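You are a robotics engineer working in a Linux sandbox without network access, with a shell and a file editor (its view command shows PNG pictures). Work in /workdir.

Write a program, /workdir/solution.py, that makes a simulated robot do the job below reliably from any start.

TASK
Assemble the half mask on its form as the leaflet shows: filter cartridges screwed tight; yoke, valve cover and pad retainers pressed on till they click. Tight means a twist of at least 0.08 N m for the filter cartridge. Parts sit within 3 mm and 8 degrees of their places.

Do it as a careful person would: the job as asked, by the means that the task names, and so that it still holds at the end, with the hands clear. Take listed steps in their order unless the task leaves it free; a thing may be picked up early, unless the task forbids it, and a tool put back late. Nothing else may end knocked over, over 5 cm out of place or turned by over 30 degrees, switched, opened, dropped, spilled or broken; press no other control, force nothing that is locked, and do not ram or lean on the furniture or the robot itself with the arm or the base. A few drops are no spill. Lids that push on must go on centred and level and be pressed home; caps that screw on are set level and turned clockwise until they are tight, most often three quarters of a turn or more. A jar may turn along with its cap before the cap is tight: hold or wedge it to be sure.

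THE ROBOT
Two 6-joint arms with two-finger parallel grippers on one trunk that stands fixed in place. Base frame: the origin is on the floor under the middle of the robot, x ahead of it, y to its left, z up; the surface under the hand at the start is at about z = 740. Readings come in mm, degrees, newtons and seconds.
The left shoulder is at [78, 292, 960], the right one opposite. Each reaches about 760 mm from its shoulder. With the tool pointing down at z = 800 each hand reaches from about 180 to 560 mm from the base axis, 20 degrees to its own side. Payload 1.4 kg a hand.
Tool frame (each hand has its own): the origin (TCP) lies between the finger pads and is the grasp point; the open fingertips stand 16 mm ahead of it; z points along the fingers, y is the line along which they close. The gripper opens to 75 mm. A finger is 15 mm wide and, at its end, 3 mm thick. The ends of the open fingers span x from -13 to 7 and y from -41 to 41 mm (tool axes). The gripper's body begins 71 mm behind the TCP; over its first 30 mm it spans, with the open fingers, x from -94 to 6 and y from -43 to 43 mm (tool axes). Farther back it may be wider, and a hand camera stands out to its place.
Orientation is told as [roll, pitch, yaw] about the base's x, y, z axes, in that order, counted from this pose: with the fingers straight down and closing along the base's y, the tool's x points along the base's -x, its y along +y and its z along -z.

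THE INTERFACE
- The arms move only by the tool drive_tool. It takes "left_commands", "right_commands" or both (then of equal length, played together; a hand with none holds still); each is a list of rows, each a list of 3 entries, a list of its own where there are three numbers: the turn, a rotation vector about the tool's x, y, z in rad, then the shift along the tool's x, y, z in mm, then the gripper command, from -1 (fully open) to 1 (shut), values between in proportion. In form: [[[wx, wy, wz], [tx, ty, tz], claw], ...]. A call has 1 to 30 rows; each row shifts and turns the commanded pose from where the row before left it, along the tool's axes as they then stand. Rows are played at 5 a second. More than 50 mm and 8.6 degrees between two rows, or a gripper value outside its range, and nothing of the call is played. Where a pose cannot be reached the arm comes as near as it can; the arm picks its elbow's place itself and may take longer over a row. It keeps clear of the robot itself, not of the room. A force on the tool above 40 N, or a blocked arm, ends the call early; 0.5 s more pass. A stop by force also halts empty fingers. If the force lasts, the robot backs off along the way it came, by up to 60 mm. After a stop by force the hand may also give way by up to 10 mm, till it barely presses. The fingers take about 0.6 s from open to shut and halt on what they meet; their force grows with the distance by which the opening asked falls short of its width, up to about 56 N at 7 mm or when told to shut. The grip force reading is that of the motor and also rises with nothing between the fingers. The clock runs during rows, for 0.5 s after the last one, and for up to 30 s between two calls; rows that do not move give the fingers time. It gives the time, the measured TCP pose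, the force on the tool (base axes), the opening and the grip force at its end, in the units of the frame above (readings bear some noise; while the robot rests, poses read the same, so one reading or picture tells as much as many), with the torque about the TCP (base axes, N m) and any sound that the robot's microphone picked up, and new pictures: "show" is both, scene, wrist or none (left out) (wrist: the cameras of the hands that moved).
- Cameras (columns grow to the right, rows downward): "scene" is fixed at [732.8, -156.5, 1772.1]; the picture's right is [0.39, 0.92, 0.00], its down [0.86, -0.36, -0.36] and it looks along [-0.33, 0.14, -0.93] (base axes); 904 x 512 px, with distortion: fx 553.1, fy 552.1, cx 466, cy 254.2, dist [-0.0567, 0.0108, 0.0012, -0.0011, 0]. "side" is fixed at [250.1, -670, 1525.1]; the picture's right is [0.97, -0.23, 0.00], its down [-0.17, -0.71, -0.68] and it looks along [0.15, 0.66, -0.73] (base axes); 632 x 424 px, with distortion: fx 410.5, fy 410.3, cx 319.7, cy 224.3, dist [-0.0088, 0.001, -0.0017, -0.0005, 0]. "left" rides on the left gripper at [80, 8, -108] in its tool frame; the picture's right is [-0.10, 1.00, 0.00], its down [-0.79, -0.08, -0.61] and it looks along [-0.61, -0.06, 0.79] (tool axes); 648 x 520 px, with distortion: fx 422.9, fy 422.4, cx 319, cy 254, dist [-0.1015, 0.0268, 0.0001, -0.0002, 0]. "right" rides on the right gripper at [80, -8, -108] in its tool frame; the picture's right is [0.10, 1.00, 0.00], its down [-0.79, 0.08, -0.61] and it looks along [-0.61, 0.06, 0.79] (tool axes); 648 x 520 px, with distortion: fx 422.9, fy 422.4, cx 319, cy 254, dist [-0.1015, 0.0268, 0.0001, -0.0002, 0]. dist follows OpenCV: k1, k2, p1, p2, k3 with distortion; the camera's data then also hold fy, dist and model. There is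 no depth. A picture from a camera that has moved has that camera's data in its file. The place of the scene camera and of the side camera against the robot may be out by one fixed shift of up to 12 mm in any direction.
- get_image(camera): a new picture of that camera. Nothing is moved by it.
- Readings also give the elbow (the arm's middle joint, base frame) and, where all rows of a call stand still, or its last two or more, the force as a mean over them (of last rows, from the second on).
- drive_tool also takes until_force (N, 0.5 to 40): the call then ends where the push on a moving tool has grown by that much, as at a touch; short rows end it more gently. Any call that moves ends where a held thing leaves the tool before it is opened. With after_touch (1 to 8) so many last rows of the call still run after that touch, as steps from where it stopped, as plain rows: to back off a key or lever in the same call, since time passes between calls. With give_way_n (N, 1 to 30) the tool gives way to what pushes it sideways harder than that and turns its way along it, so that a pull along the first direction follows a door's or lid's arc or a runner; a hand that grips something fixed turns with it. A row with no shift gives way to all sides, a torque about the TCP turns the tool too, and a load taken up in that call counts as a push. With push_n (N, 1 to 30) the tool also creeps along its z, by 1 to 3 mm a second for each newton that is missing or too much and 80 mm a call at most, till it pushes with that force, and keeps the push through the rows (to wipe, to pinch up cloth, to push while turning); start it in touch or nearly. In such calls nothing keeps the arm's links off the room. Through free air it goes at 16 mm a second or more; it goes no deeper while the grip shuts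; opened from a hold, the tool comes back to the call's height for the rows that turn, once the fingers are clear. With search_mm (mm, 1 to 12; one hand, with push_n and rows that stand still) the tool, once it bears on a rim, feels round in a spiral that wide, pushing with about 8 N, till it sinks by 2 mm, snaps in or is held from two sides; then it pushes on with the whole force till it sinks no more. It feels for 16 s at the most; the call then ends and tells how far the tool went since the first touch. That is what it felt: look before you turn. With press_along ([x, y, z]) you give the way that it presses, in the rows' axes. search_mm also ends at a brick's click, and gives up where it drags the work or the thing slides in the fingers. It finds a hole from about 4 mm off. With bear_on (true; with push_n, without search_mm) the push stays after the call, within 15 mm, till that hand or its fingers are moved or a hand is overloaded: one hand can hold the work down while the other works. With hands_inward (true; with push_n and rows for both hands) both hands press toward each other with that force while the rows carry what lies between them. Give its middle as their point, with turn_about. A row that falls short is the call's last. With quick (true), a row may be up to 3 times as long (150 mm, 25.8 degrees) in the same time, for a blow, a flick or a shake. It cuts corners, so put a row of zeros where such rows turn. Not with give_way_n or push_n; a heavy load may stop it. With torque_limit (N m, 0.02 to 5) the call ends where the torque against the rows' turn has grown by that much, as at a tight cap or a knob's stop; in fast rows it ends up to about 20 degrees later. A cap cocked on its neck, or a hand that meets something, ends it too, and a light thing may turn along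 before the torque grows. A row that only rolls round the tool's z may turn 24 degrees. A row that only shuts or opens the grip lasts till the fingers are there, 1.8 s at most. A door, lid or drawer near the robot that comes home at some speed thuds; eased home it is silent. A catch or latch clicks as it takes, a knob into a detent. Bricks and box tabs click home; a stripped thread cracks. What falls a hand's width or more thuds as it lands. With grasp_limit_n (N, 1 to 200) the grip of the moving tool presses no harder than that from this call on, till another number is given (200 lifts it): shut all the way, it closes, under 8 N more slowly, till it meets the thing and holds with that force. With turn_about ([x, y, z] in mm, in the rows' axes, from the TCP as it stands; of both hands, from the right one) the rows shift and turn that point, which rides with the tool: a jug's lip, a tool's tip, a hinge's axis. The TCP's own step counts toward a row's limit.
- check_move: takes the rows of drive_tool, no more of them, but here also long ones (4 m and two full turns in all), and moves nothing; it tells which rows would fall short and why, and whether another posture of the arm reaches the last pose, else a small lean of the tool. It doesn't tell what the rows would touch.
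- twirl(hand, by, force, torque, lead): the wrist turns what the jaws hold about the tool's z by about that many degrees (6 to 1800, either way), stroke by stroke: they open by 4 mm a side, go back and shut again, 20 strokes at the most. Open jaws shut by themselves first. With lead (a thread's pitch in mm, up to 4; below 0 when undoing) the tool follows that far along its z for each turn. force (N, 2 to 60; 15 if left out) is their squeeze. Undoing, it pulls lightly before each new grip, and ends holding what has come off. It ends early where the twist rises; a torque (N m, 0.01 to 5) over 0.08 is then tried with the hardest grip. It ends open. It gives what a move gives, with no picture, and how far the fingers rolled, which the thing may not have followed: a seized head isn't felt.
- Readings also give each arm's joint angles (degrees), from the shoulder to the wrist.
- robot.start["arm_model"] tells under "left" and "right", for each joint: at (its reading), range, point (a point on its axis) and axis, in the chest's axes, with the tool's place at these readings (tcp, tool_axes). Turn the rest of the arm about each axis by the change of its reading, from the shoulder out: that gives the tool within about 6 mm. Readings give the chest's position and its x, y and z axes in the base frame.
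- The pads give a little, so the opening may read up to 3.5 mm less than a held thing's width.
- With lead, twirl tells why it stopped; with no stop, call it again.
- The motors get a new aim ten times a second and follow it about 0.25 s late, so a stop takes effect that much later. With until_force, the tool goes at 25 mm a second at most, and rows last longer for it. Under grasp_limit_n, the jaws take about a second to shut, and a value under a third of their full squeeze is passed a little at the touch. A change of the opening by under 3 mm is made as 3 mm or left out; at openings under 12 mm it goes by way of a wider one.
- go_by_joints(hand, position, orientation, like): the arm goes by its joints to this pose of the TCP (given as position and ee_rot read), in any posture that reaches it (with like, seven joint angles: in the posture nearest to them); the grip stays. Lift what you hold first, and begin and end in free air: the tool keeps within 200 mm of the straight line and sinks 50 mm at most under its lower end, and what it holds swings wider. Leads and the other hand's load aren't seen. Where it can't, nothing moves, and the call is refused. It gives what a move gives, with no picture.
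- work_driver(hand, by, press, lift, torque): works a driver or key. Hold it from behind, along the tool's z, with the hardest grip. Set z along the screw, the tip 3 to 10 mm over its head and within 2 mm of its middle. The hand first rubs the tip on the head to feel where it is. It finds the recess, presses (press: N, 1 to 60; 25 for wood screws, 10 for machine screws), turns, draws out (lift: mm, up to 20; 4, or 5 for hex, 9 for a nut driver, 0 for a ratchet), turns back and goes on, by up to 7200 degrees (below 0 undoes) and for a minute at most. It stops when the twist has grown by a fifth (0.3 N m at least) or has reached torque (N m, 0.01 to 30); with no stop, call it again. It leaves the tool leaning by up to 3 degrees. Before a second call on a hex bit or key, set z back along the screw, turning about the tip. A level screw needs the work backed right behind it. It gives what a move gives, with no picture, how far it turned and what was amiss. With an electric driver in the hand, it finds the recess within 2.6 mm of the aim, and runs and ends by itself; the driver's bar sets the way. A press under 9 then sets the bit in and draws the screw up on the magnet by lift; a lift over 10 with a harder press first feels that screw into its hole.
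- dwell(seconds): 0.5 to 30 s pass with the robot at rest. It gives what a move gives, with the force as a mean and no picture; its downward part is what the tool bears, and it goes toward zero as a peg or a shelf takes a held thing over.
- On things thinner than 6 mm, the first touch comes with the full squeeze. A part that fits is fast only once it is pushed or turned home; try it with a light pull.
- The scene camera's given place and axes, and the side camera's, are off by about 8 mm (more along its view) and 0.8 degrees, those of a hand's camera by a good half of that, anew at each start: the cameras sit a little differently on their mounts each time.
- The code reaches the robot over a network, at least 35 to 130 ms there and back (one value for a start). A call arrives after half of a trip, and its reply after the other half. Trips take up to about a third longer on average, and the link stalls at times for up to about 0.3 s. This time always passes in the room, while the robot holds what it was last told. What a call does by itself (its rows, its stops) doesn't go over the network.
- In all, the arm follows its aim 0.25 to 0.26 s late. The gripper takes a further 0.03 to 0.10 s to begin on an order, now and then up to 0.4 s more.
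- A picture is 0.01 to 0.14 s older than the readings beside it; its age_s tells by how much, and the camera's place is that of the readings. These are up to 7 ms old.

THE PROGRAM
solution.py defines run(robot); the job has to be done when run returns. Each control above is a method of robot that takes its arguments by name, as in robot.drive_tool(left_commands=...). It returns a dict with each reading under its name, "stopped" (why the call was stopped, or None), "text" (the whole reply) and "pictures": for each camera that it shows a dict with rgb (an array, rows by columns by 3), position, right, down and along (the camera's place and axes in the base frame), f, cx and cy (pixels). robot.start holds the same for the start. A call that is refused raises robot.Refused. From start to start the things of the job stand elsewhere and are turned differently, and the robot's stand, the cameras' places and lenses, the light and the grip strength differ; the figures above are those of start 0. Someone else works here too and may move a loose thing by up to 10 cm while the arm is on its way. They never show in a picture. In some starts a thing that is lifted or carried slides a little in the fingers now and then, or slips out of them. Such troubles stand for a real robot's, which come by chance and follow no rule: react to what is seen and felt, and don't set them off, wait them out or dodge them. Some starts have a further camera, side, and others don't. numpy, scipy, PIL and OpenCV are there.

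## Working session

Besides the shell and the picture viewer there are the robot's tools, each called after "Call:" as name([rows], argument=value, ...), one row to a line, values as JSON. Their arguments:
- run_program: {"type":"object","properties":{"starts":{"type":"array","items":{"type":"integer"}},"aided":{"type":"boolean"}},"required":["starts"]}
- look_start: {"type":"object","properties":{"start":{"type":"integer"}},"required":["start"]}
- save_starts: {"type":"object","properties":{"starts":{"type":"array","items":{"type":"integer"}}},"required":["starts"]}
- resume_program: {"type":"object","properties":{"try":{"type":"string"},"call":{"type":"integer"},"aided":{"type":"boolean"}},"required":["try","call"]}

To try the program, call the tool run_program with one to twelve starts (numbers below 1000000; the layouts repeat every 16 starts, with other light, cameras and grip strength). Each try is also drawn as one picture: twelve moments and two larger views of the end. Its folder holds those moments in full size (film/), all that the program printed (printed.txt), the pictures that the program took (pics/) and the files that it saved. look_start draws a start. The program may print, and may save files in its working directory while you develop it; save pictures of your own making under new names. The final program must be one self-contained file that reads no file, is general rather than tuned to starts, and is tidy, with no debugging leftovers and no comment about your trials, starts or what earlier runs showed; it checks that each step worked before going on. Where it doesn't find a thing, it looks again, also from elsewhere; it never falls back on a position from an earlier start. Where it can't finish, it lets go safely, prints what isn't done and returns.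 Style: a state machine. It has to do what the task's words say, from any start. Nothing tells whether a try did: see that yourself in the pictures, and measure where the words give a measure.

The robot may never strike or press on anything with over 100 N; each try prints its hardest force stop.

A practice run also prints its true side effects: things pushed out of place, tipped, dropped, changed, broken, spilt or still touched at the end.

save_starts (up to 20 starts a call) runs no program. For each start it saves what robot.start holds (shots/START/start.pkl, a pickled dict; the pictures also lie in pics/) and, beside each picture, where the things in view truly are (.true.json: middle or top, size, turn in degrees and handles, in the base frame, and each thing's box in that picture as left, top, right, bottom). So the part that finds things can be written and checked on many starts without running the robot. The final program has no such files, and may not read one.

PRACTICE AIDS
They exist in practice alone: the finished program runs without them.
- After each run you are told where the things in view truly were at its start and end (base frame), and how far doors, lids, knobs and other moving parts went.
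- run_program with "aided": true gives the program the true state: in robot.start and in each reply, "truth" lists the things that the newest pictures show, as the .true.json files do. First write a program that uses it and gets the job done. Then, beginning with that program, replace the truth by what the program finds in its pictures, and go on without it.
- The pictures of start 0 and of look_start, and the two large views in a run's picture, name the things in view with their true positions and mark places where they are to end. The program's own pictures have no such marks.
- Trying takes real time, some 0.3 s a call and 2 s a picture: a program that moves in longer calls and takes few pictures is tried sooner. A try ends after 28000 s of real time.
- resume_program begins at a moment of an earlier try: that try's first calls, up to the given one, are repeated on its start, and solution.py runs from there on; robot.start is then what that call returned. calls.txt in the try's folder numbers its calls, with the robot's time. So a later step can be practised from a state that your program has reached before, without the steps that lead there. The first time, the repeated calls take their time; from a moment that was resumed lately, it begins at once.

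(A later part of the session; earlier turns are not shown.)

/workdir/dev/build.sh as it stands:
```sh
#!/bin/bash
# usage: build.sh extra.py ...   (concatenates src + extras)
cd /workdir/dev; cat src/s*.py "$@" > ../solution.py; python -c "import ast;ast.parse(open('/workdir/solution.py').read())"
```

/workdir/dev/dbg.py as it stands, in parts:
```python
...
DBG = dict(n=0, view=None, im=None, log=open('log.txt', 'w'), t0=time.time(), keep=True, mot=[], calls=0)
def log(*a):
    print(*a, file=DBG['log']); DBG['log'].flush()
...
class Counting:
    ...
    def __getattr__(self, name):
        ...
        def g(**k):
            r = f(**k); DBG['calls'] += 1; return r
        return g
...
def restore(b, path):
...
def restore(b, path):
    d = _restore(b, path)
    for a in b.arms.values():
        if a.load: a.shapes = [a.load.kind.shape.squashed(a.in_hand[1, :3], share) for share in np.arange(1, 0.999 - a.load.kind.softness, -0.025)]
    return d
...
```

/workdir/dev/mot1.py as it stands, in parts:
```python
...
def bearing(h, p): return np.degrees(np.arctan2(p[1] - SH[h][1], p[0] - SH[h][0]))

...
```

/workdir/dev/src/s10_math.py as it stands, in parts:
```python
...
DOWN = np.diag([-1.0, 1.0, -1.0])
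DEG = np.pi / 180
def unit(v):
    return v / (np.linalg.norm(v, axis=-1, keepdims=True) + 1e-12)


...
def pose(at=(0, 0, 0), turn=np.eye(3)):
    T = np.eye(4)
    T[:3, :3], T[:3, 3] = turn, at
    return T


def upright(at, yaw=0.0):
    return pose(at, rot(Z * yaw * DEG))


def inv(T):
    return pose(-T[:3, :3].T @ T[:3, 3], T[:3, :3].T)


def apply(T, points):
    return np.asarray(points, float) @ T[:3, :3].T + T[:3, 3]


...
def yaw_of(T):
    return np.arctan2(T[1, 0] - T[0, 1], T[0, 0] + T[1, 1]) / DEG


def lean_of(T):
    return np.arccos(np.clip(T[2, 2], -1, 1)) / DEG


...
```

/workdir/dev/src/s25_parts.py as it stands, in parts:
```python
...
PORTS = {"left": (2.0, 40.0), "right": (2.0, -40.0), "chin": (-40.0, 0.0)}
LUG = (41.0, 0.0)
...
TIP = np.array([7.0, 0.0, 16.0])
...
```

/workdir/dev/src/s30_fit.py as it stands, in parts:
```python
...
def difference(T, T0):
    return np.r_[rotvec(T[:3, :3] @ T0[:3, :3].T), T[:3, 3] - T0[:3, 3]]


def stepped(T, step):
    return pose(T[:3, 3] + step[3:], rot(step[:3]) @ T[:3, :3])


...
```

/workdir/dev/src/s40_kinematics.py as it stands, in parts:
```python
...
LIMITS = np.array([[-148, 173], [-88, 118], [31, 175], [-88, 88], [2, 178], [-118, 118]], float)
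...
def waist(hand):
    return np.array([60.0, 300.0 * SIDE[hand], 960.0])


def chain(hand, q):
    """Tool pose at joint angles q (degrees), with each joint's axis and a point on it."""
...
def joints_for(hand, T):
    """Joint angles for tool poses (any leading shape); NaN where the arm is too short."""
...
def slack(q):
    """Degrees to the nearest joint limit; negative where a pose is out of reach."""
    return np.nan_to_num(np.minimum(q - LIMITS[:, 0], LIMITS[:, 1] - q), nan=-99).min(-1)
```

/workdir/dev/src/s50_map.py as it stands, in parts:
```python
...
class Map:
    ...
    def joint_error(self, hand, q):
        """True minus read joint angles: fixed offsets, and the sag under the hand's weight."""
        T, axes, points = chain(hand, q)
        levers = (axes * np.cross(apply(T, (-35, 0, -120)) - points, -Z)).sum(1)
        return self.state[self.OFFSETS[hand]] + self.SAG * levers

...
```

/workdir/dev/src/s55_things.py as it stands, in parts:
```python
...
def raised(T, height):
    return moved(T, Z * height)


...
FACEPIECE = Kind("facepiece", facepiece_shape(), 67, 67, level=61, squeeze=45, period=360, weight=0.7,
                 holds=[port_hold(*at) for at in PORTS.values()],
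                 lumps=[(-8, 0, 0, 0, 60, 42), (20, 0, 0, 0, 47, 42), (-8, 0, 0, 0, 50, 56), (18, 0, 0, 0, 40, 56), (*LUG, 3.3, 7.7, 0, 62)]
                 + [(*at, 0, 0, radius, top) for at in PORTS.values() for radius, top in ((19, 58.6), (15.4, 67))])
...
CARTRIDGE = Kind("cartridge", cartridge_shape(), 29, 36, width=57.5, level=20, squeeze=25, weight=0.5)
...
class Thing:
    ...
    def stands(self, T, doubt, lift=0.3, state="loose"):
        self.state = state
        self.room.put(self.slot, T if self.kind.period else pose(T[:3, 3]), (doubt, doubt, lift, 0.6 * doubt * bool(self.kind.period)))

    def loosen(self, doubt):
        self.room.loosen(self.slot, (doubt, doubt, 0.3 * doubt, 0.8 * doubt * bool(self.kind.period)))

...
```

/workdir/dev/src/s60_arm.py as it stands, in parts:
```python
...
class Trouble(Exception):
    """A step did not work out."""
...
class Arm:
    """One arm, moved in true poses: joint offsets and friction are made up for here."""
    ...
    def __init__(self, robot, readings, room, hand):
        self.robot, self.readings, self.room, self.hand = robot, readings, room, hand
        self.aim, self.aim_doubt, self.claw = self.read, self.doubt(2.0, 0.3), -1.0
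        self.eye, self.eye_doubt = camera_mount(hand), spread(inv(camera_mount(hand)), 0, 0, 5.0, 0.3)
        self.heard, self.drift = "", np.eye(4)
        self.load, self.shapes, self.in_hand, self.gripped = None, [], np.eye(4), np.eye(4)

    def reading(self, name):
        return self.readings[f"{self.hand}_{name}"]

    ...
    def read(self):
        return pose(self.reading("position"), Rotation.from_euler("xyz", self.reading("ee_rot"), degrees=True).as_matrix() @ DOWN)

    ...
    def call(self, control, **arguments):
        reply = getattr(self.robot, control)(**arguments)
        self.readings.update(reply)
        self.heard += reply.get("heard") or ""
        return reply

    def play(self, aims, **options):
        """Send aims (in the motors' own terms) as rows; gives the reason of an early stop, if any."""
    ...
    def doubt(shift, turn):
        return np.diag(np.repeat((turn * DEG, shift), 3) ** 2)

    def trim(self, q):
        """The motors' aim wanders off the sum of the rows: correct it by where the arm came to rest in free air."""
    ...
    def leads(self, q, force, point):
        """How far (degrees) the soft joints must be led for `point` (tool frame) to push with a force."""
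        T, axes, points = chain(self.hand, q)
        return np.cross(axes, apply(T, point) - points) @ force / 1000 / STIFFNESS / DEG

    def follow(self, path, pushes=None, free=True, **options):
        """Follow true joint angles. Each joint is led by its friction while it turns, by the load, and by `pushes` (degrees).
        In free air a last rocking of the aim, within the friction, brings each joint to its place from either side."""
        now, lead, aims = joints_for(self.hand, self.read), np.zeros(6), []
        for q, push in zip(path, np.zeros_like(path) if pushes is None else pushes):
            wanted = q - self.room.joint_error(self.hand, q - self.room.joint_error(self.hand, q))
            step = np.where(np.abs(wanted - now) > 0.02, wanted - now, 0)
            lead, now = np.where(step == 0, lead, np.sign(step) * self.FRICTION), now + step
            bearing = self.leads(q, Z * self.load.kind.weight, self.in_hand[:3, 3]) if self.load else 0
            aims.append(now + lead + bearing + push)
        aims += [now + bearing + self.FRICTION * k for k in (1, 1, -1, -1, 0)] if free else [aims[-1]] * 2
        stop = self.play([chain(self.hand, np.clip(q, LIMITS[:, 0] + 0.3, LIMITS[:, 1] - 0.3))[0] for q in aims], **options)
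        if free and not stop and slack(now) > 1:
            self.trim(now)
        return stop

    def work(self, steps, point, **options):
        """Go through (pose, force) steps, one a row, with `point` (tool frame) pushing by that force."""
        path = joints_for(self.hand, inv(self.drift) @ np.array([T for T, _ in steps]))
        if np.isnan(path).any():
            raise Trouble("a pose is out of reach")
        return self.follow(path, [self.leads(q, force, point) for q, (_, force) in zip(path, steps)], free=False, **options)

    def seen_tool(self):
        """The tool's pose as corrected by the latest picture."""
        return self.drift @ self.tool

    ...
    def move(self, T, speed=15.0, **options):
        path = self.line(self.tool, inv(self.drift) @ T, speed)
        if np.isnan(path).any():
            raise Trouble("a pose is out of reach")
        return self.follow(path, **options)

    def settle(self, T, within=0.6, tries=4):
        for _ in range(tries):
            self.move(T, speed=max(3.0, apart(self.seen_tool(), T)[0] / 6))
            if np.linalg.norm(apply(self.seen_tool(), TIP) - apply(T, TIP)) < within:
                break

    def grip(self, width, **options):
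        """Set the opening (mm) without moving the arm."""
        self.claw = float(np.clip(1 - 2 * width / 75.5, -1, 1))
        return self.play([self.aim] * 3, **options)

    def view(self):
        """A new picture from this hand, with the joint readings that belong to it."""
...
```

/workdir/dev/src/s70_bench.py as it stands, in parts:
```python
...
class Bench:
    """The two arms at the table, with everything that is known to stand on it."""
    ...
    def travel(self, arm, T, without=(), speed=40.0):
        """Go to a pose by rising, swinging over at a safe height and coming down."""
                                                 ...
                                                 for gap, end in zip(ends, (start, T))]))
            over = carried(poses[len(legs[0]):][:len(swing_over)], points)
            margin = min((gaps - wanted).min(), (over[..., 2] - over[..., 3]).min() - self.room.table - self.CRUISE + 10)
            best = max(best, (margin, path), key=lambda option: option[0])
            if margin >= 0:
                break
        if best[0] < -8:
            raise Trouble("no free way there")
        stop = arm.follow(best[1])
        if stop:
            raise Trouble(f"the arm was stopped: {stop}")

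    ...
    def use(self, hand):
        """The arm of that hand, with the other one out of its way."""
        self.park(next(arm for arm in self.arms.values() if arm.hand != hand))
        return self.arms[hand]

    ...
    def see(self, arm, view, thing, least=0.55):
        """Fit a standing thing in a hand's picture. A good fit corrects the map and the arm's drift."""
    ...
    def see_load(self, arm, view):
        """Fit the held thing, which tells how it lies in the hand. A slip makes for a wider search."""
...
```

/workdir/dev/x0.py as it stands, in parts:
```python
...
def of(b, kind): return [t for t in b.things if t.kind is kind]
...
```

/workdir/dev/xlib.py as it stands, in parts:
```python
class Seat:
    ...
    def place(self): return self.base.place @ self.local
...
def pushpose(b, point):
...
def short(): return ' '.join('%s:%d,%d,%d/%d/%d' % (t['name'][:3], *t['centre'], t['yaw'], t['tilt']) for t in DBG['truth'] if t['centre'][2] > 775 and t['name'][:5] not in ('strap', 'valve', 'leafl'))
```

```bash
cd /workdir/dev; python - <<'E'
s=open('src/s60_arm.py').read()
old=s[s.index("    def settle(self"):s.index("    def grip(self")]
new='''    def jump(self, T):
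        """A short move in free air, given to the joints as an absolute aim; it repeats better than rows do."""
        q = joints_for(self.hand, inv(self.drift) @ T)
        if np.isnan(q).any():
            raise Trouble("a pose is out of reach")
        wanted = self.motor_angles(q)
        aim = self.motor_pose(wanted + np.tanh((wanted - joints_for(self.hand, self.read)) / 0.3) * self.FRICTION + self.bearing(q))
        sent = stepped(aim, self.bias)
        try:
            self.call("go_by_joints", hand=self.hand, position=sent[:3, 3].tolist(), like=self.reading("joint angles"),
                      orientation=Rotation.from_matrix(sent[:3, :3] @ DOWN.T).as_euler("xyz", degrees=True).tolist())
            self.aim, self.aim_doubt = aim, self.doubt(0.6, 0.1)
        except self.robot.Refused:
            self.move(T, speed=4)

    def settle(self, T, point=TIP, within=0.6, level=1.5, tries=8):
        """Come to rest at a pose from a little above, again and again till `point` (tool frame) is near enough to its place."""
        for _ in range(tries):
            self.jump(raised(T, 5))
            self.jump(T)
            self.settled += 1
            self.bias -= difference(self.seen_tool(), T) / min(self.settled + 0.3, 4)
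            miss = apply(self.seen_tool(), point) - apply(T, point)
            if np.hypot(*miss[:2]) < within and abs(miss[2]) < level:
                return True
        return False

'''
s=s.replace(old,new)
old=s[s.index("    def follow(self"):s.index("    def work(self")]
new='''    def bearing(self, q):
        """The joints' lead that bears the held thing's weight."""
        return self.leads(q, Z * self.load.kind.weight, self.in_hand[:3, 3]) if self.load else 0

    def motor_angles(self, q):
        return q - self.room.joint_error(self.hand, q - self.room.joint_error(self.hand, q))

    def motor_pose(self, angles):
        return chain(self.hand, np.clip(angles, LIMITS[:, 0] + 0.3, LIMITS[:, 1] - 0.3))[0]

    def follow(self, path, pushes=None, free=True, **options):
        """Follow true joint angles. Each joint is led by its friction while it turns, by the load, and by `pushes` (degrees).
        In free air a last rocking of the aim, within the friction, brings each joint to its place from either side."""
        now, lead, aims = joints_for(self.hand, self.read), np.zeros(6), []
        for q, push in zip(path, np.zeros_like(path) if pushes is None else pushes):
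            step = self.motor_angles(q) - now
            step[np.abs(step) < 0.02] = 0
            lead, now = np.where(step == 0, lead, np.sign(step) * self.FRICTION), now + step
            aims.append(now + lead + self.bearing(q) + push)
        aims += [now + self.bearing(q) + self.FRICTION * k for k in (1, 1, -1, -1, 0)] if free else [aims[-1]] * 2
        stop = self.play([self.motor_pose(aim) for aim in aims], **options)
        if free and not stop and slack(now) > 1:
            self.trim(now)
        return stop

'''
s=s.replace(old,new)
s=s.replace('''        self.heard, self.drift = "", np.eye(4)
''','''        self.heard, self.drift, self.bias, self.settled = "", np.eye(4), np.zeros(6), 0
''')
open('src/s60_arm.py','w').write(s)
s=open('src/s70_bench.py').read()
s=s.replace('''        stop = arm.follow(best[1])
''','''        stop, arm.settled = arm.follow(best[1]), 0
''')
open('src/s70_bench.py','w').write(s)
s=open('dbg.py').read()
s+='''
_jump = Arm.jump
def jump_(self, T):
    n = DBG['calls']; _jump(self, T); DBG['jumps'] = DBG.get('jumps', 0) + 1
    if DBG['jumps'] % 2 == 0: log('  v    jump', self.hand[0], 'miss', difference(self.seen_tool(), T)[3:], difference(self.seen_tool(), T)[:3] / DEG, 'bias', self.bias[3:], self.bias[:3] / DEG)
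Arm.jump = jump_
'''
s=s.replace('''            r = f(**k); DBG['calls'] += 1; return r''','''            try: r = f(**k)
            except self.Refused as e: log('REFUSED', name, e); raise
            DBG['calls'] += 1; return r''')
open('dbg.py','w').write(s)
E
cat > x15.py <<'E'
def run(robot):
    robot = Counting(robot)
    b = Bench(robot); restore(b, '/workdir/runs/023_start0/state_hover.pkl')
    face = of(b, FACEPIECE)[0]; a = b.arms['right']; part = a.load
    seat = Seat(CARTRIDGE, face, (*PORTS['right'], 58.6), 8.4, 5); seat.part = part
    yaw = yaw_of(inv(seat.place) @ a.seen_tool() @ a.in_hand); held = a.in_hand.copy()
    def at(h, aside=(0, 0), turn=0): return seat.place @ pose((*aside, h)) @ upright((0, 0, 0), yaw + turn) @ inv(a.in_hand)
    def sight():
        v = a.view(); b.see(a, v, face, .45); b.see_load(a, v); return inv(seat.place) @ a.seen_tool() @ a.in_hand
    a.grip(0, grasp_limit_n=10)
    for H, aside in eval(open('/workdir/dev/arg.txt').read()):
        a.settle(at(H + 6, aside), a.in_hand[:3, 3], 2, 3); E = sight()
        for n in range(5):
            a.settle(at(H, aside), a.in_hand[:3, 3], .5, 1.2); E = sight()
            if np.hypot(*(E[:2, 3] - aside)) < .6: break
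        log('BEFORE', n, E[:3, 3], '%.1f' % lean_of(E), short())
        a.grip(a.width + 5); a.load = None; part.stands(raised(seat.place, 5), 1.5, 2, 'mounted'); v = a.view(); f = b.see(a, v, face, .45); g = b.see(a, v, part); log('AFTER ', f and g and (inv(seat.local) @ inv(f.T) @ g.T)[:3, 3], a.heard, short())
        if not g: break
        a.grip(68); part.state = 'held'; a.in_hand = held; a.settle(at(5), within=1); a.grip(0, grasp_limit_n=10); a.load = part; a.gripped = held
        a.move(at(5, turn=20), speed=6, free=False); a.move(at(24, turn=20), speed=3); face.loosen(1); sight(); a.move(at(24)); sight(); log('UP    ', short())
E
echo "[(14,(0,0)),(14,(0,0)),(14,(1,0)),(14,(0,1)),(14,(-1,0)),(14,(0,-1)),(17,(0,0)),(11.5,(0,0)),(14,(0,1.6)),(14,(-1.6,0)),(14,(1.6,0)),(14,(0,-1.6))]" > arg.txt; ./build.sh dbg.py x0.py xlib.py x15.py
```

```text
(no output)
```

Call:
resume_program(try="023_start0", call=417, aided=true)

```text
start 0: the program ran to its end; ended at 890 s after 169 calls; force stops 0; side effects: none; picture: runs/035_start0/film.png
truly, at the start (base frame, mm): mask facepiece middle [589.0, 153.0, 773.0], turned -89.0 degrees; inlet valve middle [447.0, 154.0, 748.0], turned 134.0 degrees; inlet valve middle [475.0, 327.0, 748.0], turned -105.0 degrees; outlet valve middle [601.0, 334.0, 748.0], turned -16.0 degrees; dust pad middle [479.0, -238.0, 745.0], turned -161.0 degrees; dust pad middle [655.0, -242.0, 745.0], turned -25.0 degrees; valve cover middle [478.0, 404.0, 752.0], turned -105.0 degrees; strap yoke middle [436.0, 254.0, 746.0], turned 157.0 degrees; filter cartridge middle [302.0, 35.0, 758.0], turned 129.0 degrees; pad retainer middle [370.0, -371.0, 747.0], turned -13.0 degrees; filter cartridge middle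 [318.0, -79.0, 758.0], turned 15.0 degrees; pad retainer middle [554.0, -184.0, 747.0], turned 179.0 degrees
truly, at the end (base frame, mm): mask facepiece middle [554.0, -20.0, 783.0], turned -89.0 degrees; inlet valve middle [556.0, 20.0, 820.0], turned 144.0 degrees; inlet valve middle [561.0, -63.0, 825.0], turned -151.0 degrees; outlet valve middle [514.0, -21.0, 820.0], turned -60.0 degrees; dust pad middle [479.0, -238.0, 745.0], turned -161.0 degrees; dust pad middle [655.0, -242.0, 745.0], turned -25.0 degrees; valve cover middle [514.0, -21.0, 821.0], turned -135.0 degrees; strap yoke middle [595.0, -19.0, 808.0], turned 91.0 degrees; filter cartridge middle [302.0, 35.0, 758.0], turned 129.0 degrees; pad retainer middle [370.0, -371.0, 747.0], turned -13.0 degrees; filter cartridge middle [572.0, -64.0, 831.0], turned -66.0 degrees; pad retainer middle [554.0, -184.0, 747.0], turned 179.0 degrees; leaflet middle [795.0, 97.0, 873.0], turned -88.0 degrees
```

```bash
cd /workdir; grep -v '^  v' runs/035_start0/log.txt | cut -c1-220; grep jump runs/035_start0/log.txt | head -40
```

```text
BEFORE 1 [ 0.07 -0.22 13.31] 0.2 mas:554,-20,783/-89/0 inl:556,20,820/148/0 inl:557,-60,820/-140/0 out:514,-21,820/-51/0 fil:557,-60,841/-31/1
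AFTER  [ 0.94 -0.22  5.02]  mas:554,-20,783/-89/0 inl:556,19,820/148/0 inl:557,-60,820/-140/0 out:514,-21,820/-51/0 fil:557,-60,832/-31/0
UP     mas:554,-20,784/-88/0 inl:555,19,820/149/0 inl:558,-61,820/-139/0 out:514,-22,820/-51/0 fil:558,-61,853/-44/1
BEFORE 0 [-0.15  0.03 14.17] 0.2 mas:554,-20,784/-88/0 inl:555,19,820/149/0 inl:558,-61,820/-139/0 out:514,-22,820/-51/0 fil:556,-60,841/-44/1
AFTER  [ 0.58 -0.14  5.2 ]  mas:554,-20,783/-89/0 inl:555,19,820/149/0 inl:558,-60,820/-139/0 out:514,-22,820/-51/0 fil:557,-60,832/-44/0
UP     mas:554,-20,784/-88/0 inl:555,19,820/149/0 inl:558,-60,820/-139/0 out:514,-22,820/-51/0 fil:556,-61,848/-61/0
BEFORE 3 [ 0.59  0.12 13.7 ] 0.1 mas:554,-20,784/-88/0 inl:555,19,820/149/0 inl:558,-60,820/-139/0 out:514,-22,820/-51/0 fil:558,-60,841/-61/1
AFTER  [ 0.5  -0.16  5.27]  mas:554,-20,783/-89/0 inl:555,20,820/149/0 inl:558,-60,820/-140/0 out:515,-21,820/-51/0 fil:557,-60,832/-62/0
UP     mas:554,-20,783/-89/0 inl:555,19,820/149/0 inl:558,-60,820/-140/0 out:515,-21,820/-51/0 fil:555,-62,845/-79/0
BEFORE 0 [ 0.52  1.29 15.24] 0.2 mas:554,-20,783/-89/0 inl:555,19,820/149/0 inl:558,-60,820/-140/0 out:515,-21,820/-51/0 fil:557,-59,842/-79/1
AFTER  [ 0.38 -0.12  5.28]  mas:554,-20,783/-89/0 inl:556,20,820/148/0 inl:557,-59,820/-151/0 out:514,-21,820/-52/0 fil:557,-60,832/-79/0
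UP     mas:554,-20,783/-89/0 inl:555,20,820/148/0 inl:556,-60,820/-151/0 out:514,-21,820/-52/0 fil:555,-62,848/-97/0
BEFORE 0 [-1.35  0.46 13.48] 0.1 mas:554,-20,783/-89/0 inl:555,20,820/148/0 inl:556,-60,820/-151/0 out:514,-21,820/-52/0 fil:555,-59,841/-97/1
AFTER  None  mas:554,-20,783/-89/0 inl:556,20,820/144/0 inl:561,-63,825/-151/15 out:514,-21,820/-60/0 fil:572,-64,831/-66/20
  v    jump r miss [-0.79 -0.41 -1.68] [0.04 0.23 0.  ] bias [0. 0. 0.] [0. 0. 0.]
  v    jump r miss [0.26 0.73 0.8 ] [ 0.2  -0.26  0.08] bias [0.61 0.32 1.29] [-0.03 -0.18 -0.  ]
  v    jump r miss [0.17 1.12 0.69] [ 0.19 -0.36  0.08] bias [0.5  0.   0.94] [-0.12 -0.07 -0.04]
  v    jump r miss [0.08 0.35 0.54] [ 0.05  0.05 -0.12] bias [ 0.44 -0.34  0.73] [-0.17  0.04 -0.06]
  v    jump r miss [-0.82  1.59 -1.2 ] [-0.12  0.1   0.27] bias [ 0.43 -0.43  0.6 ] [-0.18  0.03 -0.03]
  v    jump r miss [0.87 0.75 2.27] [ 0.03 -0.11 -0.03] bias [ 0.63 -0.82  0.9 ] [-0.15  0.01 -0.1 ]
  v    jump r miss [0.46 0.46 1.47] [-0.05 -0.1   0.02] bias [ 0.41 -1.01  0.33] [-0.16  0.03 -0.09]
  v    jump r miss [-0.47 -0.39 -1.49] [-0.11  0.2  -0.03] bias [ 0.3  -1.13 -0.03] [-0.15  0.06 -0.09]
  v    jump r miss [-1.62  1.22 -1.78] [-0.2   0.2   0.12] bias [ 0.42 -1.03  0.34] [-0.12  0.01 -0.09]
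  v    jump r miss [ 0.22 -0.41 -2.32] [-0.04 -0.    0.02] bias [ 0.82 -1.33  0.78] [-0.07 -0.04 -0.12]
  v    jump r miss [ 0.34  0.07 -0.53] [-0.05 -0.1   0.02] bias [ 0.77 -1.23  1.36] [-0.06 -0.04 -0.12]
  v    jump r miss [ 0.52 -0.5   2.94] [ 0.08 -0.13 -0.07] bias [ 0.68 -1.25  1.49] [-0.04 -0.01 -0.13]
  v    jump r miss [-0.07 -0.69  0.16] [-0.08 -0.02  0.03] bias [ 0.55 -1.12  0.76] [-0.07  0.02 -0.11]
  v    jump r miss [ 0.8  -0.97  0.56] [0.05 0.04 0.09] bias [ 0.57 -0.95  0.72] [-0.05  0.02 -0.12]
  v    jump r miss [ 0.31 -0.99  1.34] [ 0.03 -0.15 -0.11] bias [ 0.37 -0.71  0.58] [-0.06  0.01 -0.14]
  v    jump r miss [ 0.61 -0.79  1.84] [ 0.03 -0.15 -0.11] bias [ 0.29 -0.46  0.24] [-0.07  0.05 -0.11]
  v    jump r miss [ 1.43 -0.12  2.4 ] [ 0.1  -0.36 -0.06] bias [ 0.14 -0.27 -0.22] [-0.07  0.09 -0.09]
  v    jump r miss [ 0.91 -0.8  -0.06] [ 0.03 -0.15 -0.11] bias [-0.22 -0.24 -0.82] [-0.1   0.18 -0.07]
  v    jump r miss [ 0.51 -1.08  0.95] [-0.05 -0.05 -0.16] bias [-0.45 -0.04 -0.8 ] [-0.1   0.22 -0.04]
  v    jump r miss [ 0.34 -0.09  0.85] [ 0.03 -0.06 -0.11] bias [-0.57  0.24 -1.04] [-0.09  0.23 -0.  ]
  v    jump r miss [-0.13 -0.13  1.95] [0.13 0.29 0.05] bias [-0.66  0.26 -1.25] [-0.1   0.24  0.02]
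  v    jump r miss [ 0.09 -0.14  0.62] [-0.06  0.1  -0.14] bias [-0.62  0.29 -1.74] [-0.13  0.17  0.01]
  v    jump r miss [-0.92  0.05 -3.81] [0.08 0.17 0.08] bias [-0.65  0.33 -1.9 ] [-0.12  0.15  0.04]
  v    jump r miss [ 0.7  -0.48  0.72] [-0.02 -0.12  0.04] bias [-0.42  0.32 -0.94] [-0.14  0.1   0.02]
  v    jump r miss [ 0.56 -0.48  1.47] [-0.13  0.07 -0.07] bias [-0.59  0.44 -1.12] [-0.14  0.13  0.02]
  v    jump r miss [-0.55 -0.07 -2.82] [-0.13  0.07 -0.07] bias [-0.73  0.56 -1.49] [-0.1   0.11  0.03]
  v    jump r miss [ 0.38  0.8  -0.35] [-0.06 -0.13 -0.02] bias [-0.6   0.58 -0.79] [-0.07  0.1   0.05]
  v    jump r miss [-0.42  0.62 -0.52] [-0.13  0.07 -0.07] bias [-0.69  0.38 -0.7 ] [-0.05  0.13  0.06]
  v    jump r miss [-0.04 -0.08 -1.64] [-0.14 -0.03 -0.07] bias [-0.58  0.22 -0.57] [-0.02  0.11  0.08]
  v    jump r miss [-0.95 -0.46 -2.9 ] [-0.21  0.17 -0.12] bias [-0.57  0.24 -0.16] [0.01 0.12 0.09]
  v    jump r miss [0.16 0.9  0.86] [ 0.12 -0.04  0.18] bias [-0.34  0.36  0.56] [0.07 0.08 0.13]
  v    jump r miss [-0.35  0.62 -1.22] [0.13 0.06 0.17] bias [-0.38  0.13  0.35] [0.04 0.09 0.08]
  v    jump r miss [-0.81 -0.06 -0.23] [-0.02  0.14  0.06] bias [-0.29 -0.02  0.65] [0.   0.07 0.04]
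  v    jump r miss [0.1  0.03 2.06] [-0.02  0.14  0.06] bias [-0.09 -0.01  0.71] [0.01 0.04 0.02]
  v    jump r miss [-0.05 -0.97 -2.15] [0.06 0.03 0.01] bias [-0.11 -0.02  0.2 ] [0.01 0.   0.01]
  v    jump r miss [ 0.09  0.32 -0.07] [ 0.05 -0.06  0.01] bias [-0.1   0.23  0.73] [-0.   -0.01  0.01]
  v    jump r miss [0.68 0.08 1.48] [ 0.18 -0.22  0.09] bias [-0.12  0.15  0.75] [-0.01  0.01  0.01]
  v    jump r miss [-0.1   0.79  0.09] [ 0.1  -0.12  0.14] bias [-0.29  0.13  0.38] [-0.06  0.07 -0.02]
  v    jump r miss [-0.21  0.59  0.3 ] [ 0.1  -0.12  0.14] bias [-0.27 -0.07  0.36] [-0.08  0.09 -0.05]
  v    jump r miss [ 0.36 -1.19 -0.29] [ 0.11 -0.02 -0.06] bias [-0.22 -0.22  0.28] [-0.11  0.12 -0.09]
```

```bash
cd /workdir/dev
cat > x16.py <<'E'
def run(robot):
    robot = Counting(robot)
    b = Bench(robot); restore(b, '/workdir/runs/022_start0/state_cover.pkl')
    face = of(b, FACEPIECE)[0]
    top = lambda: apply(face.place, (*LUG, 64))
    tilt, hand, R = pushpose(b, top()); log('push tilt', tilt, hand)
    a = b.use(hand); a.grip(21)
    at = lambda h: pose(top() + Z * h - R @ TIP, R)
    out = unit((top() - waist(hand)) * (1, 1, 0))
    def look(): v = a.view(); b.see(a, v, face, .45); log(short())
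    b.travel(a, at(15)); look()
    for mode in (6, 12, 'push'):
        a.settle(at(6), TIP, 1, 2.5); look(); a.move(at(-1), speed=3, free=False); T = at(-1); f0 = 0
        if mode == 'push':
            for f in (10, 20, 25, 30):
                stop = a.play([a.aim] * 10, push_n=f, press_along=(a.read[:3, :3].T @ -Z).tolist(), bear_on=True)
                log('PUSH', f, a.reading('force'), a.read[:3, 3], a.heard)
                if stop: break
            a.aim = a.read; a.aim_doubt = a.doubt(10, 2)
        else:
            d = -Z + out * np.tan(mode * DEG)
            for f in (6, 12, 18, 21, 24, 27, 30, 33, 36):
                stop = a.work([(T, d * g) for g in np.linspace(f0, f, 4)[1:]], TIP); f0 = f
                log('PRESS', mode, f, a.reading('force'), joints_for(hand, a.aim) - joints_for(hand, a.read), (a.read - T)[:3, 3], a.heard)
                if stop: break
            if not stop: a.work([(T, d * g) for g in np.linspace(f0, 0, 8)[1:]], TIP)
        a.move(at(20)); look()
E
./build.sh dbg.py x0.py xlib.py x16.py
```

```text
(no output)
```

Call:
resume_program(try="022_start0", call=402, aided=true)

```text
start 0: the program ran to its end; ended at 746 s after 52 calls; force stops 0; side effects: hm yoke is still touched; picture: runs/036_start0/film.png
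truly, at the start (base frame, mm): mask facepiece middle [589.0, 153.0, 773.0], turned -89.0 degrees; inlet valve middle [447.0, 154.0, 748.0], turned 134.0 degrees; inlet valve middle [475.0, 327.0, 748.0], turned -105.0 degrees; outlet valve middle [601.0, 334.0, 748.0], turned -16.0 degrees; dust pad middle [479.0, -238.0, 745.0], turned -161.0 degrees; dust pad middle [655.0, -242.0, 745.0], turned -25.0 degrees; valve cover middle [478.0, 404.0, 752.0], turned -105.0 degrees; strap yoke middle [436.0, 254.0, 746.0], turned 157.0 degrees; filter cartridge middle [302.0, 35.0, 758.0], turned 129.0 degrees; pad retainer middle [370.0, -371.0, 747.0], turned -13.0 degrees; filter cartridge middle [318.0, -79.0, 758.0], turned 15.0 degrees; pad retainer middle [554.0, -184.0, 747.0], turned 179.0 degrees
truly, at the end (base frame, mm): mask facepiece middle [553.0, -20.0, 783.0], turned -90.0 degrees; inlet valve middle [555.0, 19.0, 820.0], turned 148.0 degrees; inlet valve middle [555.0, -60.0, 820.0], turned -141.0 degrees; dust pad middle [479.0, -238.0, 745.0], turned -161.0 degrees; dust pad middle [655.0, -242.0, 745.0], turned -25.0 degrees; valve cover middle [513.0, -21.0, 821.0], turned -136.0 degrees; strap yoke middle [594.0, -20.0, 808.0], turned 91.0 degrees; filter cartridge middle [302.0, 35.0, 758.0], turned 129.0 degrees; pad retainer middle [370.0, -371.0, 747.0], turned -13.0 degrees; filter cartridge middle [318.0, -79.0, 758.0], turned 15.0 degrees; pad retainer middle [554.0, -184.0, 747.0], turned 179.0 degrees; leaflet middle [795.0, 97.0, 873.0], turned -88.0 degrees
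```

```bash
cd /workdir; grep -v '^  v' runs/036_start0/log.txt | cut -c1-260
```

```text
push tilt 31.0 right
mas:554,-20,783/-89/0 inl:556,20,820/148/0 inl:557,-60,820/-140/0 out:514,-21,820/-51/0
mas:554,-20,783/-89/0 inl:556,20,820/148/0 inl:557,-60,820/-140/0 out:514,-21,820/-51/0
PRESS 6 6 [2.8, 1.6, 7.6] [-0.12  3.09  1.02  2.36 -0.    0.11] [ 1.4  12.45  4.53] 
PRESS 6 12 [-2.9, -1.4, 10.7] [ 0.12  5.58  1.56  5.21  0.12 -0.03] [ 0.3  13.35  2.83] 
PRESS 6 18 [-0.5, -0.8, 17.4] [-0.17  7.56  3.38  6.9   0.2   0.09] [-0.1  12.45  0.43] 
PRESS 6 21 [-4.2, -2.3, 18.2] [-0.04  8.02  4.17  7.64  0.31 -0.24] [-1.3  12.55 -0.37] 
PRESS 6 24 [-4.1, -2.0, 21.0] [-0.08  8.7   5.7   7.58  0.49 -0.19] [-1.4  11.55 -1.87] 
  t=701 STOPPED stopped in row 5 (right hand): the arm was blocked (hand on something outside); the commanded pose is now the measured one
  t=701 reply {'stopped in row 5 (right hand)': 'the arm was blocked (hand on something outside); the commanded pose is now the measured one'}
PRESS 6 27 [-9.4, -5.2, -0.5] [0. 0. 0. 0. 0. 0.] [ 1.4  13.75  6.33] 
mas:554,-20,783/-89/0 inl:556,20,820/148/0 inl:557,-60,820/-140/0 out:514,-21,820/-51/0
mas:554,-20,783/-89/0 inl:556,20,820/148/0 inl:557,-60,820/-140/0 out:514,-21,820/-51/0
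PRESS 12 6 [-4.3, -2.0, 4.9] [-0.07  2.2   2.34  0.28 -0.03 -0.1 ] [ 0.61 12.57  4.75] 
PRESS 12 12 [1.9, 1.9, 12.0] [-0.12  4.54  2.21  2.35  0.52  0.25] [ 0.51 11.47  3.05] 
PRESS 12 18 [-4.7, -3.3, 17.5] [0.02 7.25 3.27 3.92 0.53 0.18] [-0.79 13.37  0.75] 
PRESS 12 21 [-4.3, -2.0, 17.5] [-0.22  7.72  3.95  4.43  0.47 -0.12] [-0.39 12.07  0.45] 
PRESS 12 24 [-3.2, -1.9, 22.4] [-0.22  9.04  4.    5.15  0.5   0.19] [-0.49 12.27 -0.65] 
PRESS 12 27 [-5.2, -1.9, 23.5] [-0.19 10.07  4.53  5.91  0.58  0.01] [-1.89 11.27 -3.15] 
  t=721 STOPPED stopped in row 5 (right hand): the arm was blocked (hand on something outside); the commanded pose is now the measured one
  t=721 reply {'stopped in row 5 (right hand)': 'the arm was blocked (hand on something outside); the commanded pose is now the measured one'}
PRESS 12 30 [-13.2, -7.5, -0.5] [0. 0. 0. 0. 0. 0.] [ 1.61 13.17  9.85] 
mas:554,-20,783/-89/0 inl:556,20,820/148/0 inl:558,-60,820/-140/0 out:514,-21,820/-51/0
mas:554,-20,783/-89/0 inl:556,20,820/148/0 inl:558,-60,820/-140/0 out:514,-21,820/-51/0
PUSH 10 [1.4, 0.2, 7.1] [599.3 -11.  836. ] 
PUSH 20 [9.0, 3.0, 5.7] [625.8   2.7 808.7] 
PUSH 25 [-1.7, -1.9, 18.6] [634.4   7.2 799.4] 
PUSH 30 [1.9, 0.4, 28.1] [639.9   8.4 791.7] 
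  t=746 STOPPED stopped in row 14 (right hand): the arm was blocked (hand on something outside); the commanded pose is now the measured one
  t=746 reply {'stopped in row 14 (right hand)': 'the arm was blocked (hand on something outside); the commanded pose is now the measured one'}
mas:553,-20,783/-90/0 inl:555,19,820/148/0 inl:555,-60,820/-141/0 out:513,-21,820/-52/0
```

```bash
cd /workdir/dev
cat x4.py; grep -v trim ../runs/013_start0/log.txt | cut -c1-200 | tail -32; ls ../shots/0 ../shots/0/pics; python -c "
import json;print(json.load(open('/workdir/shots/0/pics/000_scene.true.json')))" | cut -c1-1500
```

```text
def look(b, a, base, goal):
    v = a.view(); b.see(a, v, base); b.see_load(a, v)
    return inv(goal()) @ a.seen_tool() @ a.in_hand
def trials(b, a, base, goal, mouth, cap, name, n=8, modes=('plain', 'hook')):
    rng = np.random.default_rng(1)
    fwd = unit(-a.tool[:3, 0] * (1, 1, 0)); side = np.cross(Z, fwd)
    def at(h, off=np.zeros(3), lean=0): G = moved(raised(goal(), h), off); return turned(G, -side * lean * DEG, G[:3, 3]) @ inv(a.in_hand)
    def rel(E): p = goal()[:3, :3] @ E[:3, 3]; return np.array([p @ fwd, p @ side, p[2], lean_of(E)])
    for mode in modes:
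      for k in range(n):
        off = (fwd * rng.uniform(-1, 1) + side * rng.uniform(-1, 1)) * (0 if k < 2 else 1.3)
        if mode == 'plain':
            a.move(at(mouth + 8, off)); look(b, a, base, goal); a.move(at(mouth + 2, off), speed=4); E0 = look(b, a, base, goal)
            a.move(at(-1, off), speed=3); E1 = look(b, a, base, goal)
            T = at(-1, off); a.work([(T, -Z * .5 + min(1.2, .15 * i, .4 * (15 - i)) * (fwd * np.cos(i * 1.3) + side * np.sin(i * 1.3))) for i in range(16)], a.in_hand[:3, 3]); E2 = look(b, a, base, goal)
            log('TRIAL', mode, rel(E0), rel(E1), rel(E2), truth(name, a.tool[:3, 3]))
        else:
            u = fwd * (1 if cap else -1); lean = 9
            a.move(at(mouth + 10, off - 2 * u, lean)); look(b, a, base, goal); a.move(at(mouth + 4, off - 2 * u, lean), speed=4); E0 = look(b, a, base, goal)
            st = [(at(mouth + h, off - 2 * u, lean), -Z * f) for h, f in ((3, 0), (1.5, 0), (.5, .3), (0, .6), (0, .6))]
            st += [(at(mouth - 1, off, lean), -Z * .6 + u * f) for f in (.4, .8, 1.2, 1.2)]
            st += [(at(mouth - 1 - (mouth - 1) * s, off, lean * (1 - s)), -Z * (.6 + s) + u * 1.2 * (1 - s * s)) for s in np.linspace(.2, 1, 5)]
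            a.work(st, a.in_hand[:3, 3]); E1 = look(b, a, base, goal)
            log('TRIAL', mode, rel(E0), rel(E1), truth(name, a.tool[:3, 3]))
def run(robot):
    robot = Counting(robot)
    b = Bench(robot); restore(b, '/workdir/runs/013_start0/state_face.pkl')
    face, part = of(b, FACEPIECE)[0], of(b, OUTLET)[0]
    seat = lambda turn=0: face.place @ upright((*PORTS['chin'], 62.8), turn)
    p = plan_carry(b, part, part.place, seat(), face); log('plan', p.score, p.arm.hand, part.kind.tilts[p.grip], p.turn)
    a = b.use(p.arm.hand); b.pick(a, part, p.grip); log(truth('outlet'))
    goal = lambda: seat(p.turn)
    b.travel(a, raised(goal(), 25) @ inv(a.in_hand)); look(b, a, face, goal); save(b, 'valve')
    trials(b, a, face, goal, 4.2, False, 'outlet')
    a.grip(20); a.load = None; a.move(raised(a.seen_tool(), 30)); a.view(); log(truth('outlet'), truth('face'))
  v022 see facepiece OK score 0.64 n 411 surprise 0.5 sd [0.11 0.05 0.22] at [554.07 -24.24 750.07] -0.3 drift [-0.54 -0.49 -0.04]
  v022 load yoke OK score 0.64 n 77 surprise 1.0 sd [0.74 0.16 0.87] moved [ 0.76 -0.05  0.12] [0.06 0.89 0.02] w 14.0
rel [-0.04  0.29 12.75] [-8.33 -0.85 -0.04] [([593.0, -21.0, 823.0], 90.0, 8, [816.0, 831.0])] [0.4, 1.4, 0.6] w 14.0
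  v023 see facepiece OK score 0.65 n 324 surprise 1.1 sd [0.11 0.05 0.23] at [554.32 -24.21 750.06] -0.3 drift [-0.84 -0.71 -0.11]
  v023 load yoke OK score 0.76 n 46 surprise 0.6 sd [0.75 0.16 0.89] moved [ 0.47  0.01 -0.1 ] [0.01 0.42 0.05] w 14.0
rel [0.69 0.48 7.59] [-7.05 -0.72 -0.09] [([593.0, -20.0, 819.0], 90.0, 7, [811.0, 827.0])] [-2.5, 1.3, 0.1] w 14.0
  v024 see facepiece OK score 0.64 n 321 surprise 0.9 sd [0.11 0.05 0.24] at [554.5 -24.2 750.1] -0.2 drift [-0.82 -0.59 -0.7 ]
  v024 load yoke OK score 0.74 n 35 surprise 0.5 sd [0.76 0.16 0.93] moved [ 0.26  0.05 -0.34] [ 0.25  0.09 -0.18] w 14.0
rel [ 1.36 -0.96  9.7 ] [-6.84  0.21 -0.31] [([595.0, -20.0, 821.0], 90.0, 7, [812.0, 829.0])] [13.6, -4.2, -0.8] w 14.0
== saved over call 72 cpu 13 wall 82
  v025 see facepiece OK score 0.63 n 318 surprise 1.0 sd [0.12 0.05 0.25] at [554.47 -24.36 750.09] -0.2 drift [ 0.57  1.35 -0.42]
  v025 load yoke OK score 0.82 n 35 surprise 0.4 sd [0.76 0.16 0.93] moved [ 0.23  0.02 -0.34] [0.03 0.02 0.12] w 14.0
rel [ 3.67 -1.92  7.82] [-7.01 -0.43  0.12] [([596.0, -18.0, 819.0], 91.0, 7, [811.0, 827.0])] [3.5, -1.0, -0.8] w 14.0
  v026 see facepiece OK score 0.61 n 309 surprise 1.1 sd [0.12 0.05 0.24] at [554.45 -24.5  750.11] -0.3 drift [ 0.76  1.75 -0.15]
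  v026 load yoke OK score 0.83 n 35 surprise 0.3 sd [0.76 0.16 0.93] moved [ 0.19  0.01 -0.26] [0.01 0.01 0.06] w 14.0
rel [ 1.11 -0.7   6.35] [-7.14  0.39  0.37] [([595.0, -21.0, 817.0], 91.0, 7, [809.0, 826.0])] [4.4, -1.1, -1.0] w 14.0
  v027 see facepiece OK score 0.59 n 312 surprise 1.3 sd [0.12 0.06 0.24] at [554.48 -24.63 750.11] -0.3 drift [0.42 1.56 0.09]
  v027 load yoke OK score 0.87 n 35 surprise 0.3 sd [0.76 0.16 0.92] moved [ 0.17  0.02 -0.26] [0.05 0.04 0.06] w 14.0
rel [ 1.53 -0.47  5.92] [-7.7   0.14  0.08] [([595.0, -21.0, 817.0], 90.0, 8, [809.0, 826.0])] [1.5, 0.4, 0.9] w 14.0
  v028 see facepiece OK score 0.56 n 287 surprise 2.6 sd [0.12 0.05 0.24] at [554.5  -24.73 750.14] -0.4 drift [0.82 1.82 1.14]
  v028 load yoke OK score 0.87 n 35 surprise 0.4 sd [0.76 0.16 0.91] moved [ 0.2   0.02 -0.28] [ 0.1   0.   -0.06] w 14.0
rel [ 1.9  -1.23  6.6 ] [-7.1   1.19  0.23] [([595.0, -21.0, 817.0], 90.0, 7, [808.0, 826.0])] [-11.9, 5.7, 3.0] w 14.0
  v029 see facepiece OK score 0.57 n 309 surprise 2.4 sd [0.12 0.05 0.26] at [554.58 -24.86 750.08] -0.5 drift [0.09 1.87 0.75]
  v029 load yoke OK score 0.87 n 35 surprise 0.3 sd [0.76 0.16 0.91] moved [ 0.14  0.04 -0.23] [-0.03  0.02  0.17] w 14.0
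rel [ 2.08 -1.43  6.18] [-7.03 -0.1   0.37] [([596.0, -22.0, 817.0], 90.0, 7, [809.0, 825.0])] [-4.1, 2.9, 3.4] w 14.0
  v030 see facepiece FAIL score 0.54 n 282 surprise 3.6 sd [0.13 0.05 0.26] at [554.58 -24.86 750.08] -0.5 drift [0.09 1.88 0.75]
  v030 load yoke OK score 0.83 n 35 surprise 0.3 sd [0.76 0.16 0.91] moved [ 0.16  0.02 -0.19] [ 0.14  0.   -0.16] w 14.0
rel [ 2.2  -1.66  5.8 ] [-6.16  0.51  0.19] [([596.0, -22.0, 817.0], 90.0, 6, [808.0, 826.0])] [-5.1, 3.9, 5.7] w 14.0
  v031 see facepiece OK score 0.57 n 208 surprise 3.0 sd [0.13 0.07 0.29] at [554.63 -25.03 749.96] -0.5 drift [0.03 2.74 2.06]
  v031 load yoke OK score 0.80 n 35 surprise 0.2 sd [0.76 0.16 0.91] moved [ 0.11  0.03 -0.18] [-0.05  0.02  0.15] w 14.0
rel [ 3.55 -1.04  6.19] [-5.34  2.27  0.14] [([596.0, -21.0, 817.0], 90.0, 7, [808.0, 827.0])] [-13.3, 6.7, 6.5] w 14.0
== saved end call 85 cpu 16 wall 99
../shots/0:
pics
start.pkl

../shots/0/pics:
000_left.json
000_left.png
000_left.true.json
000_right.json
000_right.png
000_right.true.json
000_scene.json
000_scene.png
000_scene.true.json
000_side.json
000_side.png
000_side.true.json
{'time_s': 0.0, 'things': [{'name': 'mask facepiece', 'centre': [589.0, 153.0, 773.0], 'size': [118.0, 133.0, 67.0], 'yaw': -89.0, 'tilt': 0, 'foot_top_z': [740.0, 807.0], 'box': [556, 295, 626, 364]}, {'name': 'inlet valve', 'centre': [447.0, 154.0, 748.0], 'size': [21.0, 21.0, 16.0], 'yaw': 134.0, 'tilt': 0, 'foot_top_z': [740.0, 756.0], 'box': [551, 263, 561, 272]}, {'name': 'inlet valve', 'centre': [475.0, 327.0, 748.0], 'size': [21.0, 21.0, 16.0], 'yaw': -105.0, 'tilt': 0, 'foot_top_z': [740.0, 756.0], 'box': [633, 242, 643, 253]}, {'name': 'outlet valve', 'centre': [601.0, 334.0, 748.0], 'size': [21.0, 21.0, 16.0], 'yaw': -16.0, 'tilt': 0, 'foot_top_z': [740.0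, 756.0], 'box': [668, 295, 679, 305]}, {'name': 'dust pad', 'centre': [479.0, -238.0, 745.0], 'size': [44.0, 44.0, 10.0], 'yaw': -161.0, 'tilt': 0, 'foot_top_z': [740.0, 750.0], 'box': [366, 349, 391, 373]}, {'name': 'dust pad', 'centre': [655.0, -242.0, 745.0], 'size': [44.0, 44.0, 10.0], 'yaw': -25.0, 'tilt': 0, 'foot_top_z': [740.0, 750.0], 'box': [399, 438, 424, 464]}, {'name': 'valve cover', 'centre': [478.0, 404.0, 752.0], 'size': [38.0, 38.0, 25.0], 'yaw': -105.0, 'tilt': 0, 'foot_top_z': [740.0, 765.0], 'box': [661, 222, 684, 243]}, {'name': 'strap yoke', 'centre': [436.0, 254.0, 746.0], 'size': [92.0, 20.0, 12.0], 'yaw': 157.0, 'tilt': 0, 'foot_top_z': [740.0, 752.0], 'box': [591, 222, 606, 265]}, {'name': 'filter cartridge', 'centre': [302.0, 35.0, 758.0], 'size': [58.0, 58.0, 36.0], 'yaw': 129.0, 'tilt'
```

Call:
save_starts(starts=[16,17,18,19,20,21,22,23,24,25,26,27,28,29,30,31,32,33,34,35])

```text
shots/16: start.pkl, pics/000_scene.true.json, pics/000_right.true.json, pics/000_left.true.json, pics/000_side.true.json
shots/17: start.pkl, pics/000_scene.true.json, pics/000_right.true.json, pics/000_left.true.json, pics/000_side.true.json
shots/18: start.pkl, pics/000_scene.true.json, pics/000_right.true.json, pics/000_left.true.json, pics/000_side.true.json
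shots/19: start.pkl, pics/000_scene.true.json, pics/000_right.true.json, pics/000_left.true.json, pics/000_side.true.json
shots/20: start.pkl, pics/000_scene.true.json, pics/000_right.true.json, pics/000_left.true.json, pics/000_side.true.json
shots/21: start.pkl, pics/000_scene.true.json, pics/000_right.true.json, pics/000_left.true.json, pics/000_side.true.json
shots/22: start.pkl, pics/000_scene.true.json, pics/000_right.true.json, pics/000_left.true.json, pics/000_side.true.json
shots/23: start.pkl, pics/000_scene.true.json, pics/000_right.true.json, pics/000_left.true.json, pics/000_side.true.json
shots/24: start.pkl, pics/000_scene.true.json, pics/000_right.true.json, pics/000_left.true.json, pics/000_side.true.json
shots/25: start.pkl, pics/000_scene.true.json, pics/000_right.true.json, pics/000_left.true.json, pics/000_side.true.json
shots/26: start.pkl, pics/000_scene.true.json, pics/000_right.true.json, pics/000_left.true.json, pics/000_side.true.json
shots/27: start.pkl, pics/000_scene.true.json, pics/000_right.true.json, pics/000_left.true.json, pics/000_side.true.json
shots/28: start.pkl, pics/000_scene.true.json, pics/000_right.true.json, pics/000_left.true.json, pics/000_side.true.json
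shots/29: start.pkl, pics/000_scene.true.json, pics/000_right.true.json, pics/000_left.true.json, pics/000_side.true.json
shots/30: start.pkl, pics/000_scene.true.json, pics/000_right.true.json, pics/000_left.true.json, pics/000_side.true.json
shots/31: start.pkl, pics/000_scene.true.json, pics/000_right.true.json, pics/000_left.true.json, pics/000_side.true.json
shots/32: start.pkl, pics/000_scene.true.json, pics/000_right.true.json, pics/000_left.true.json, pics/000_side.true.json
shots/33: start.pkl, pics/000_scene.true.json, pics/000_right.true.json, pics/000_left.true.json, pics/000_side.true.json
shots/34: start.pkl, pics/000_scene.true.json, pics/000_right.true.json, pics/000_left.true.json, pics/000_side.true.json
shots/35: start.pkl, pics/000_scene.true.json, pics/000_right.true.json, pics/000_left.true.json, pics/000_side.true.json
```

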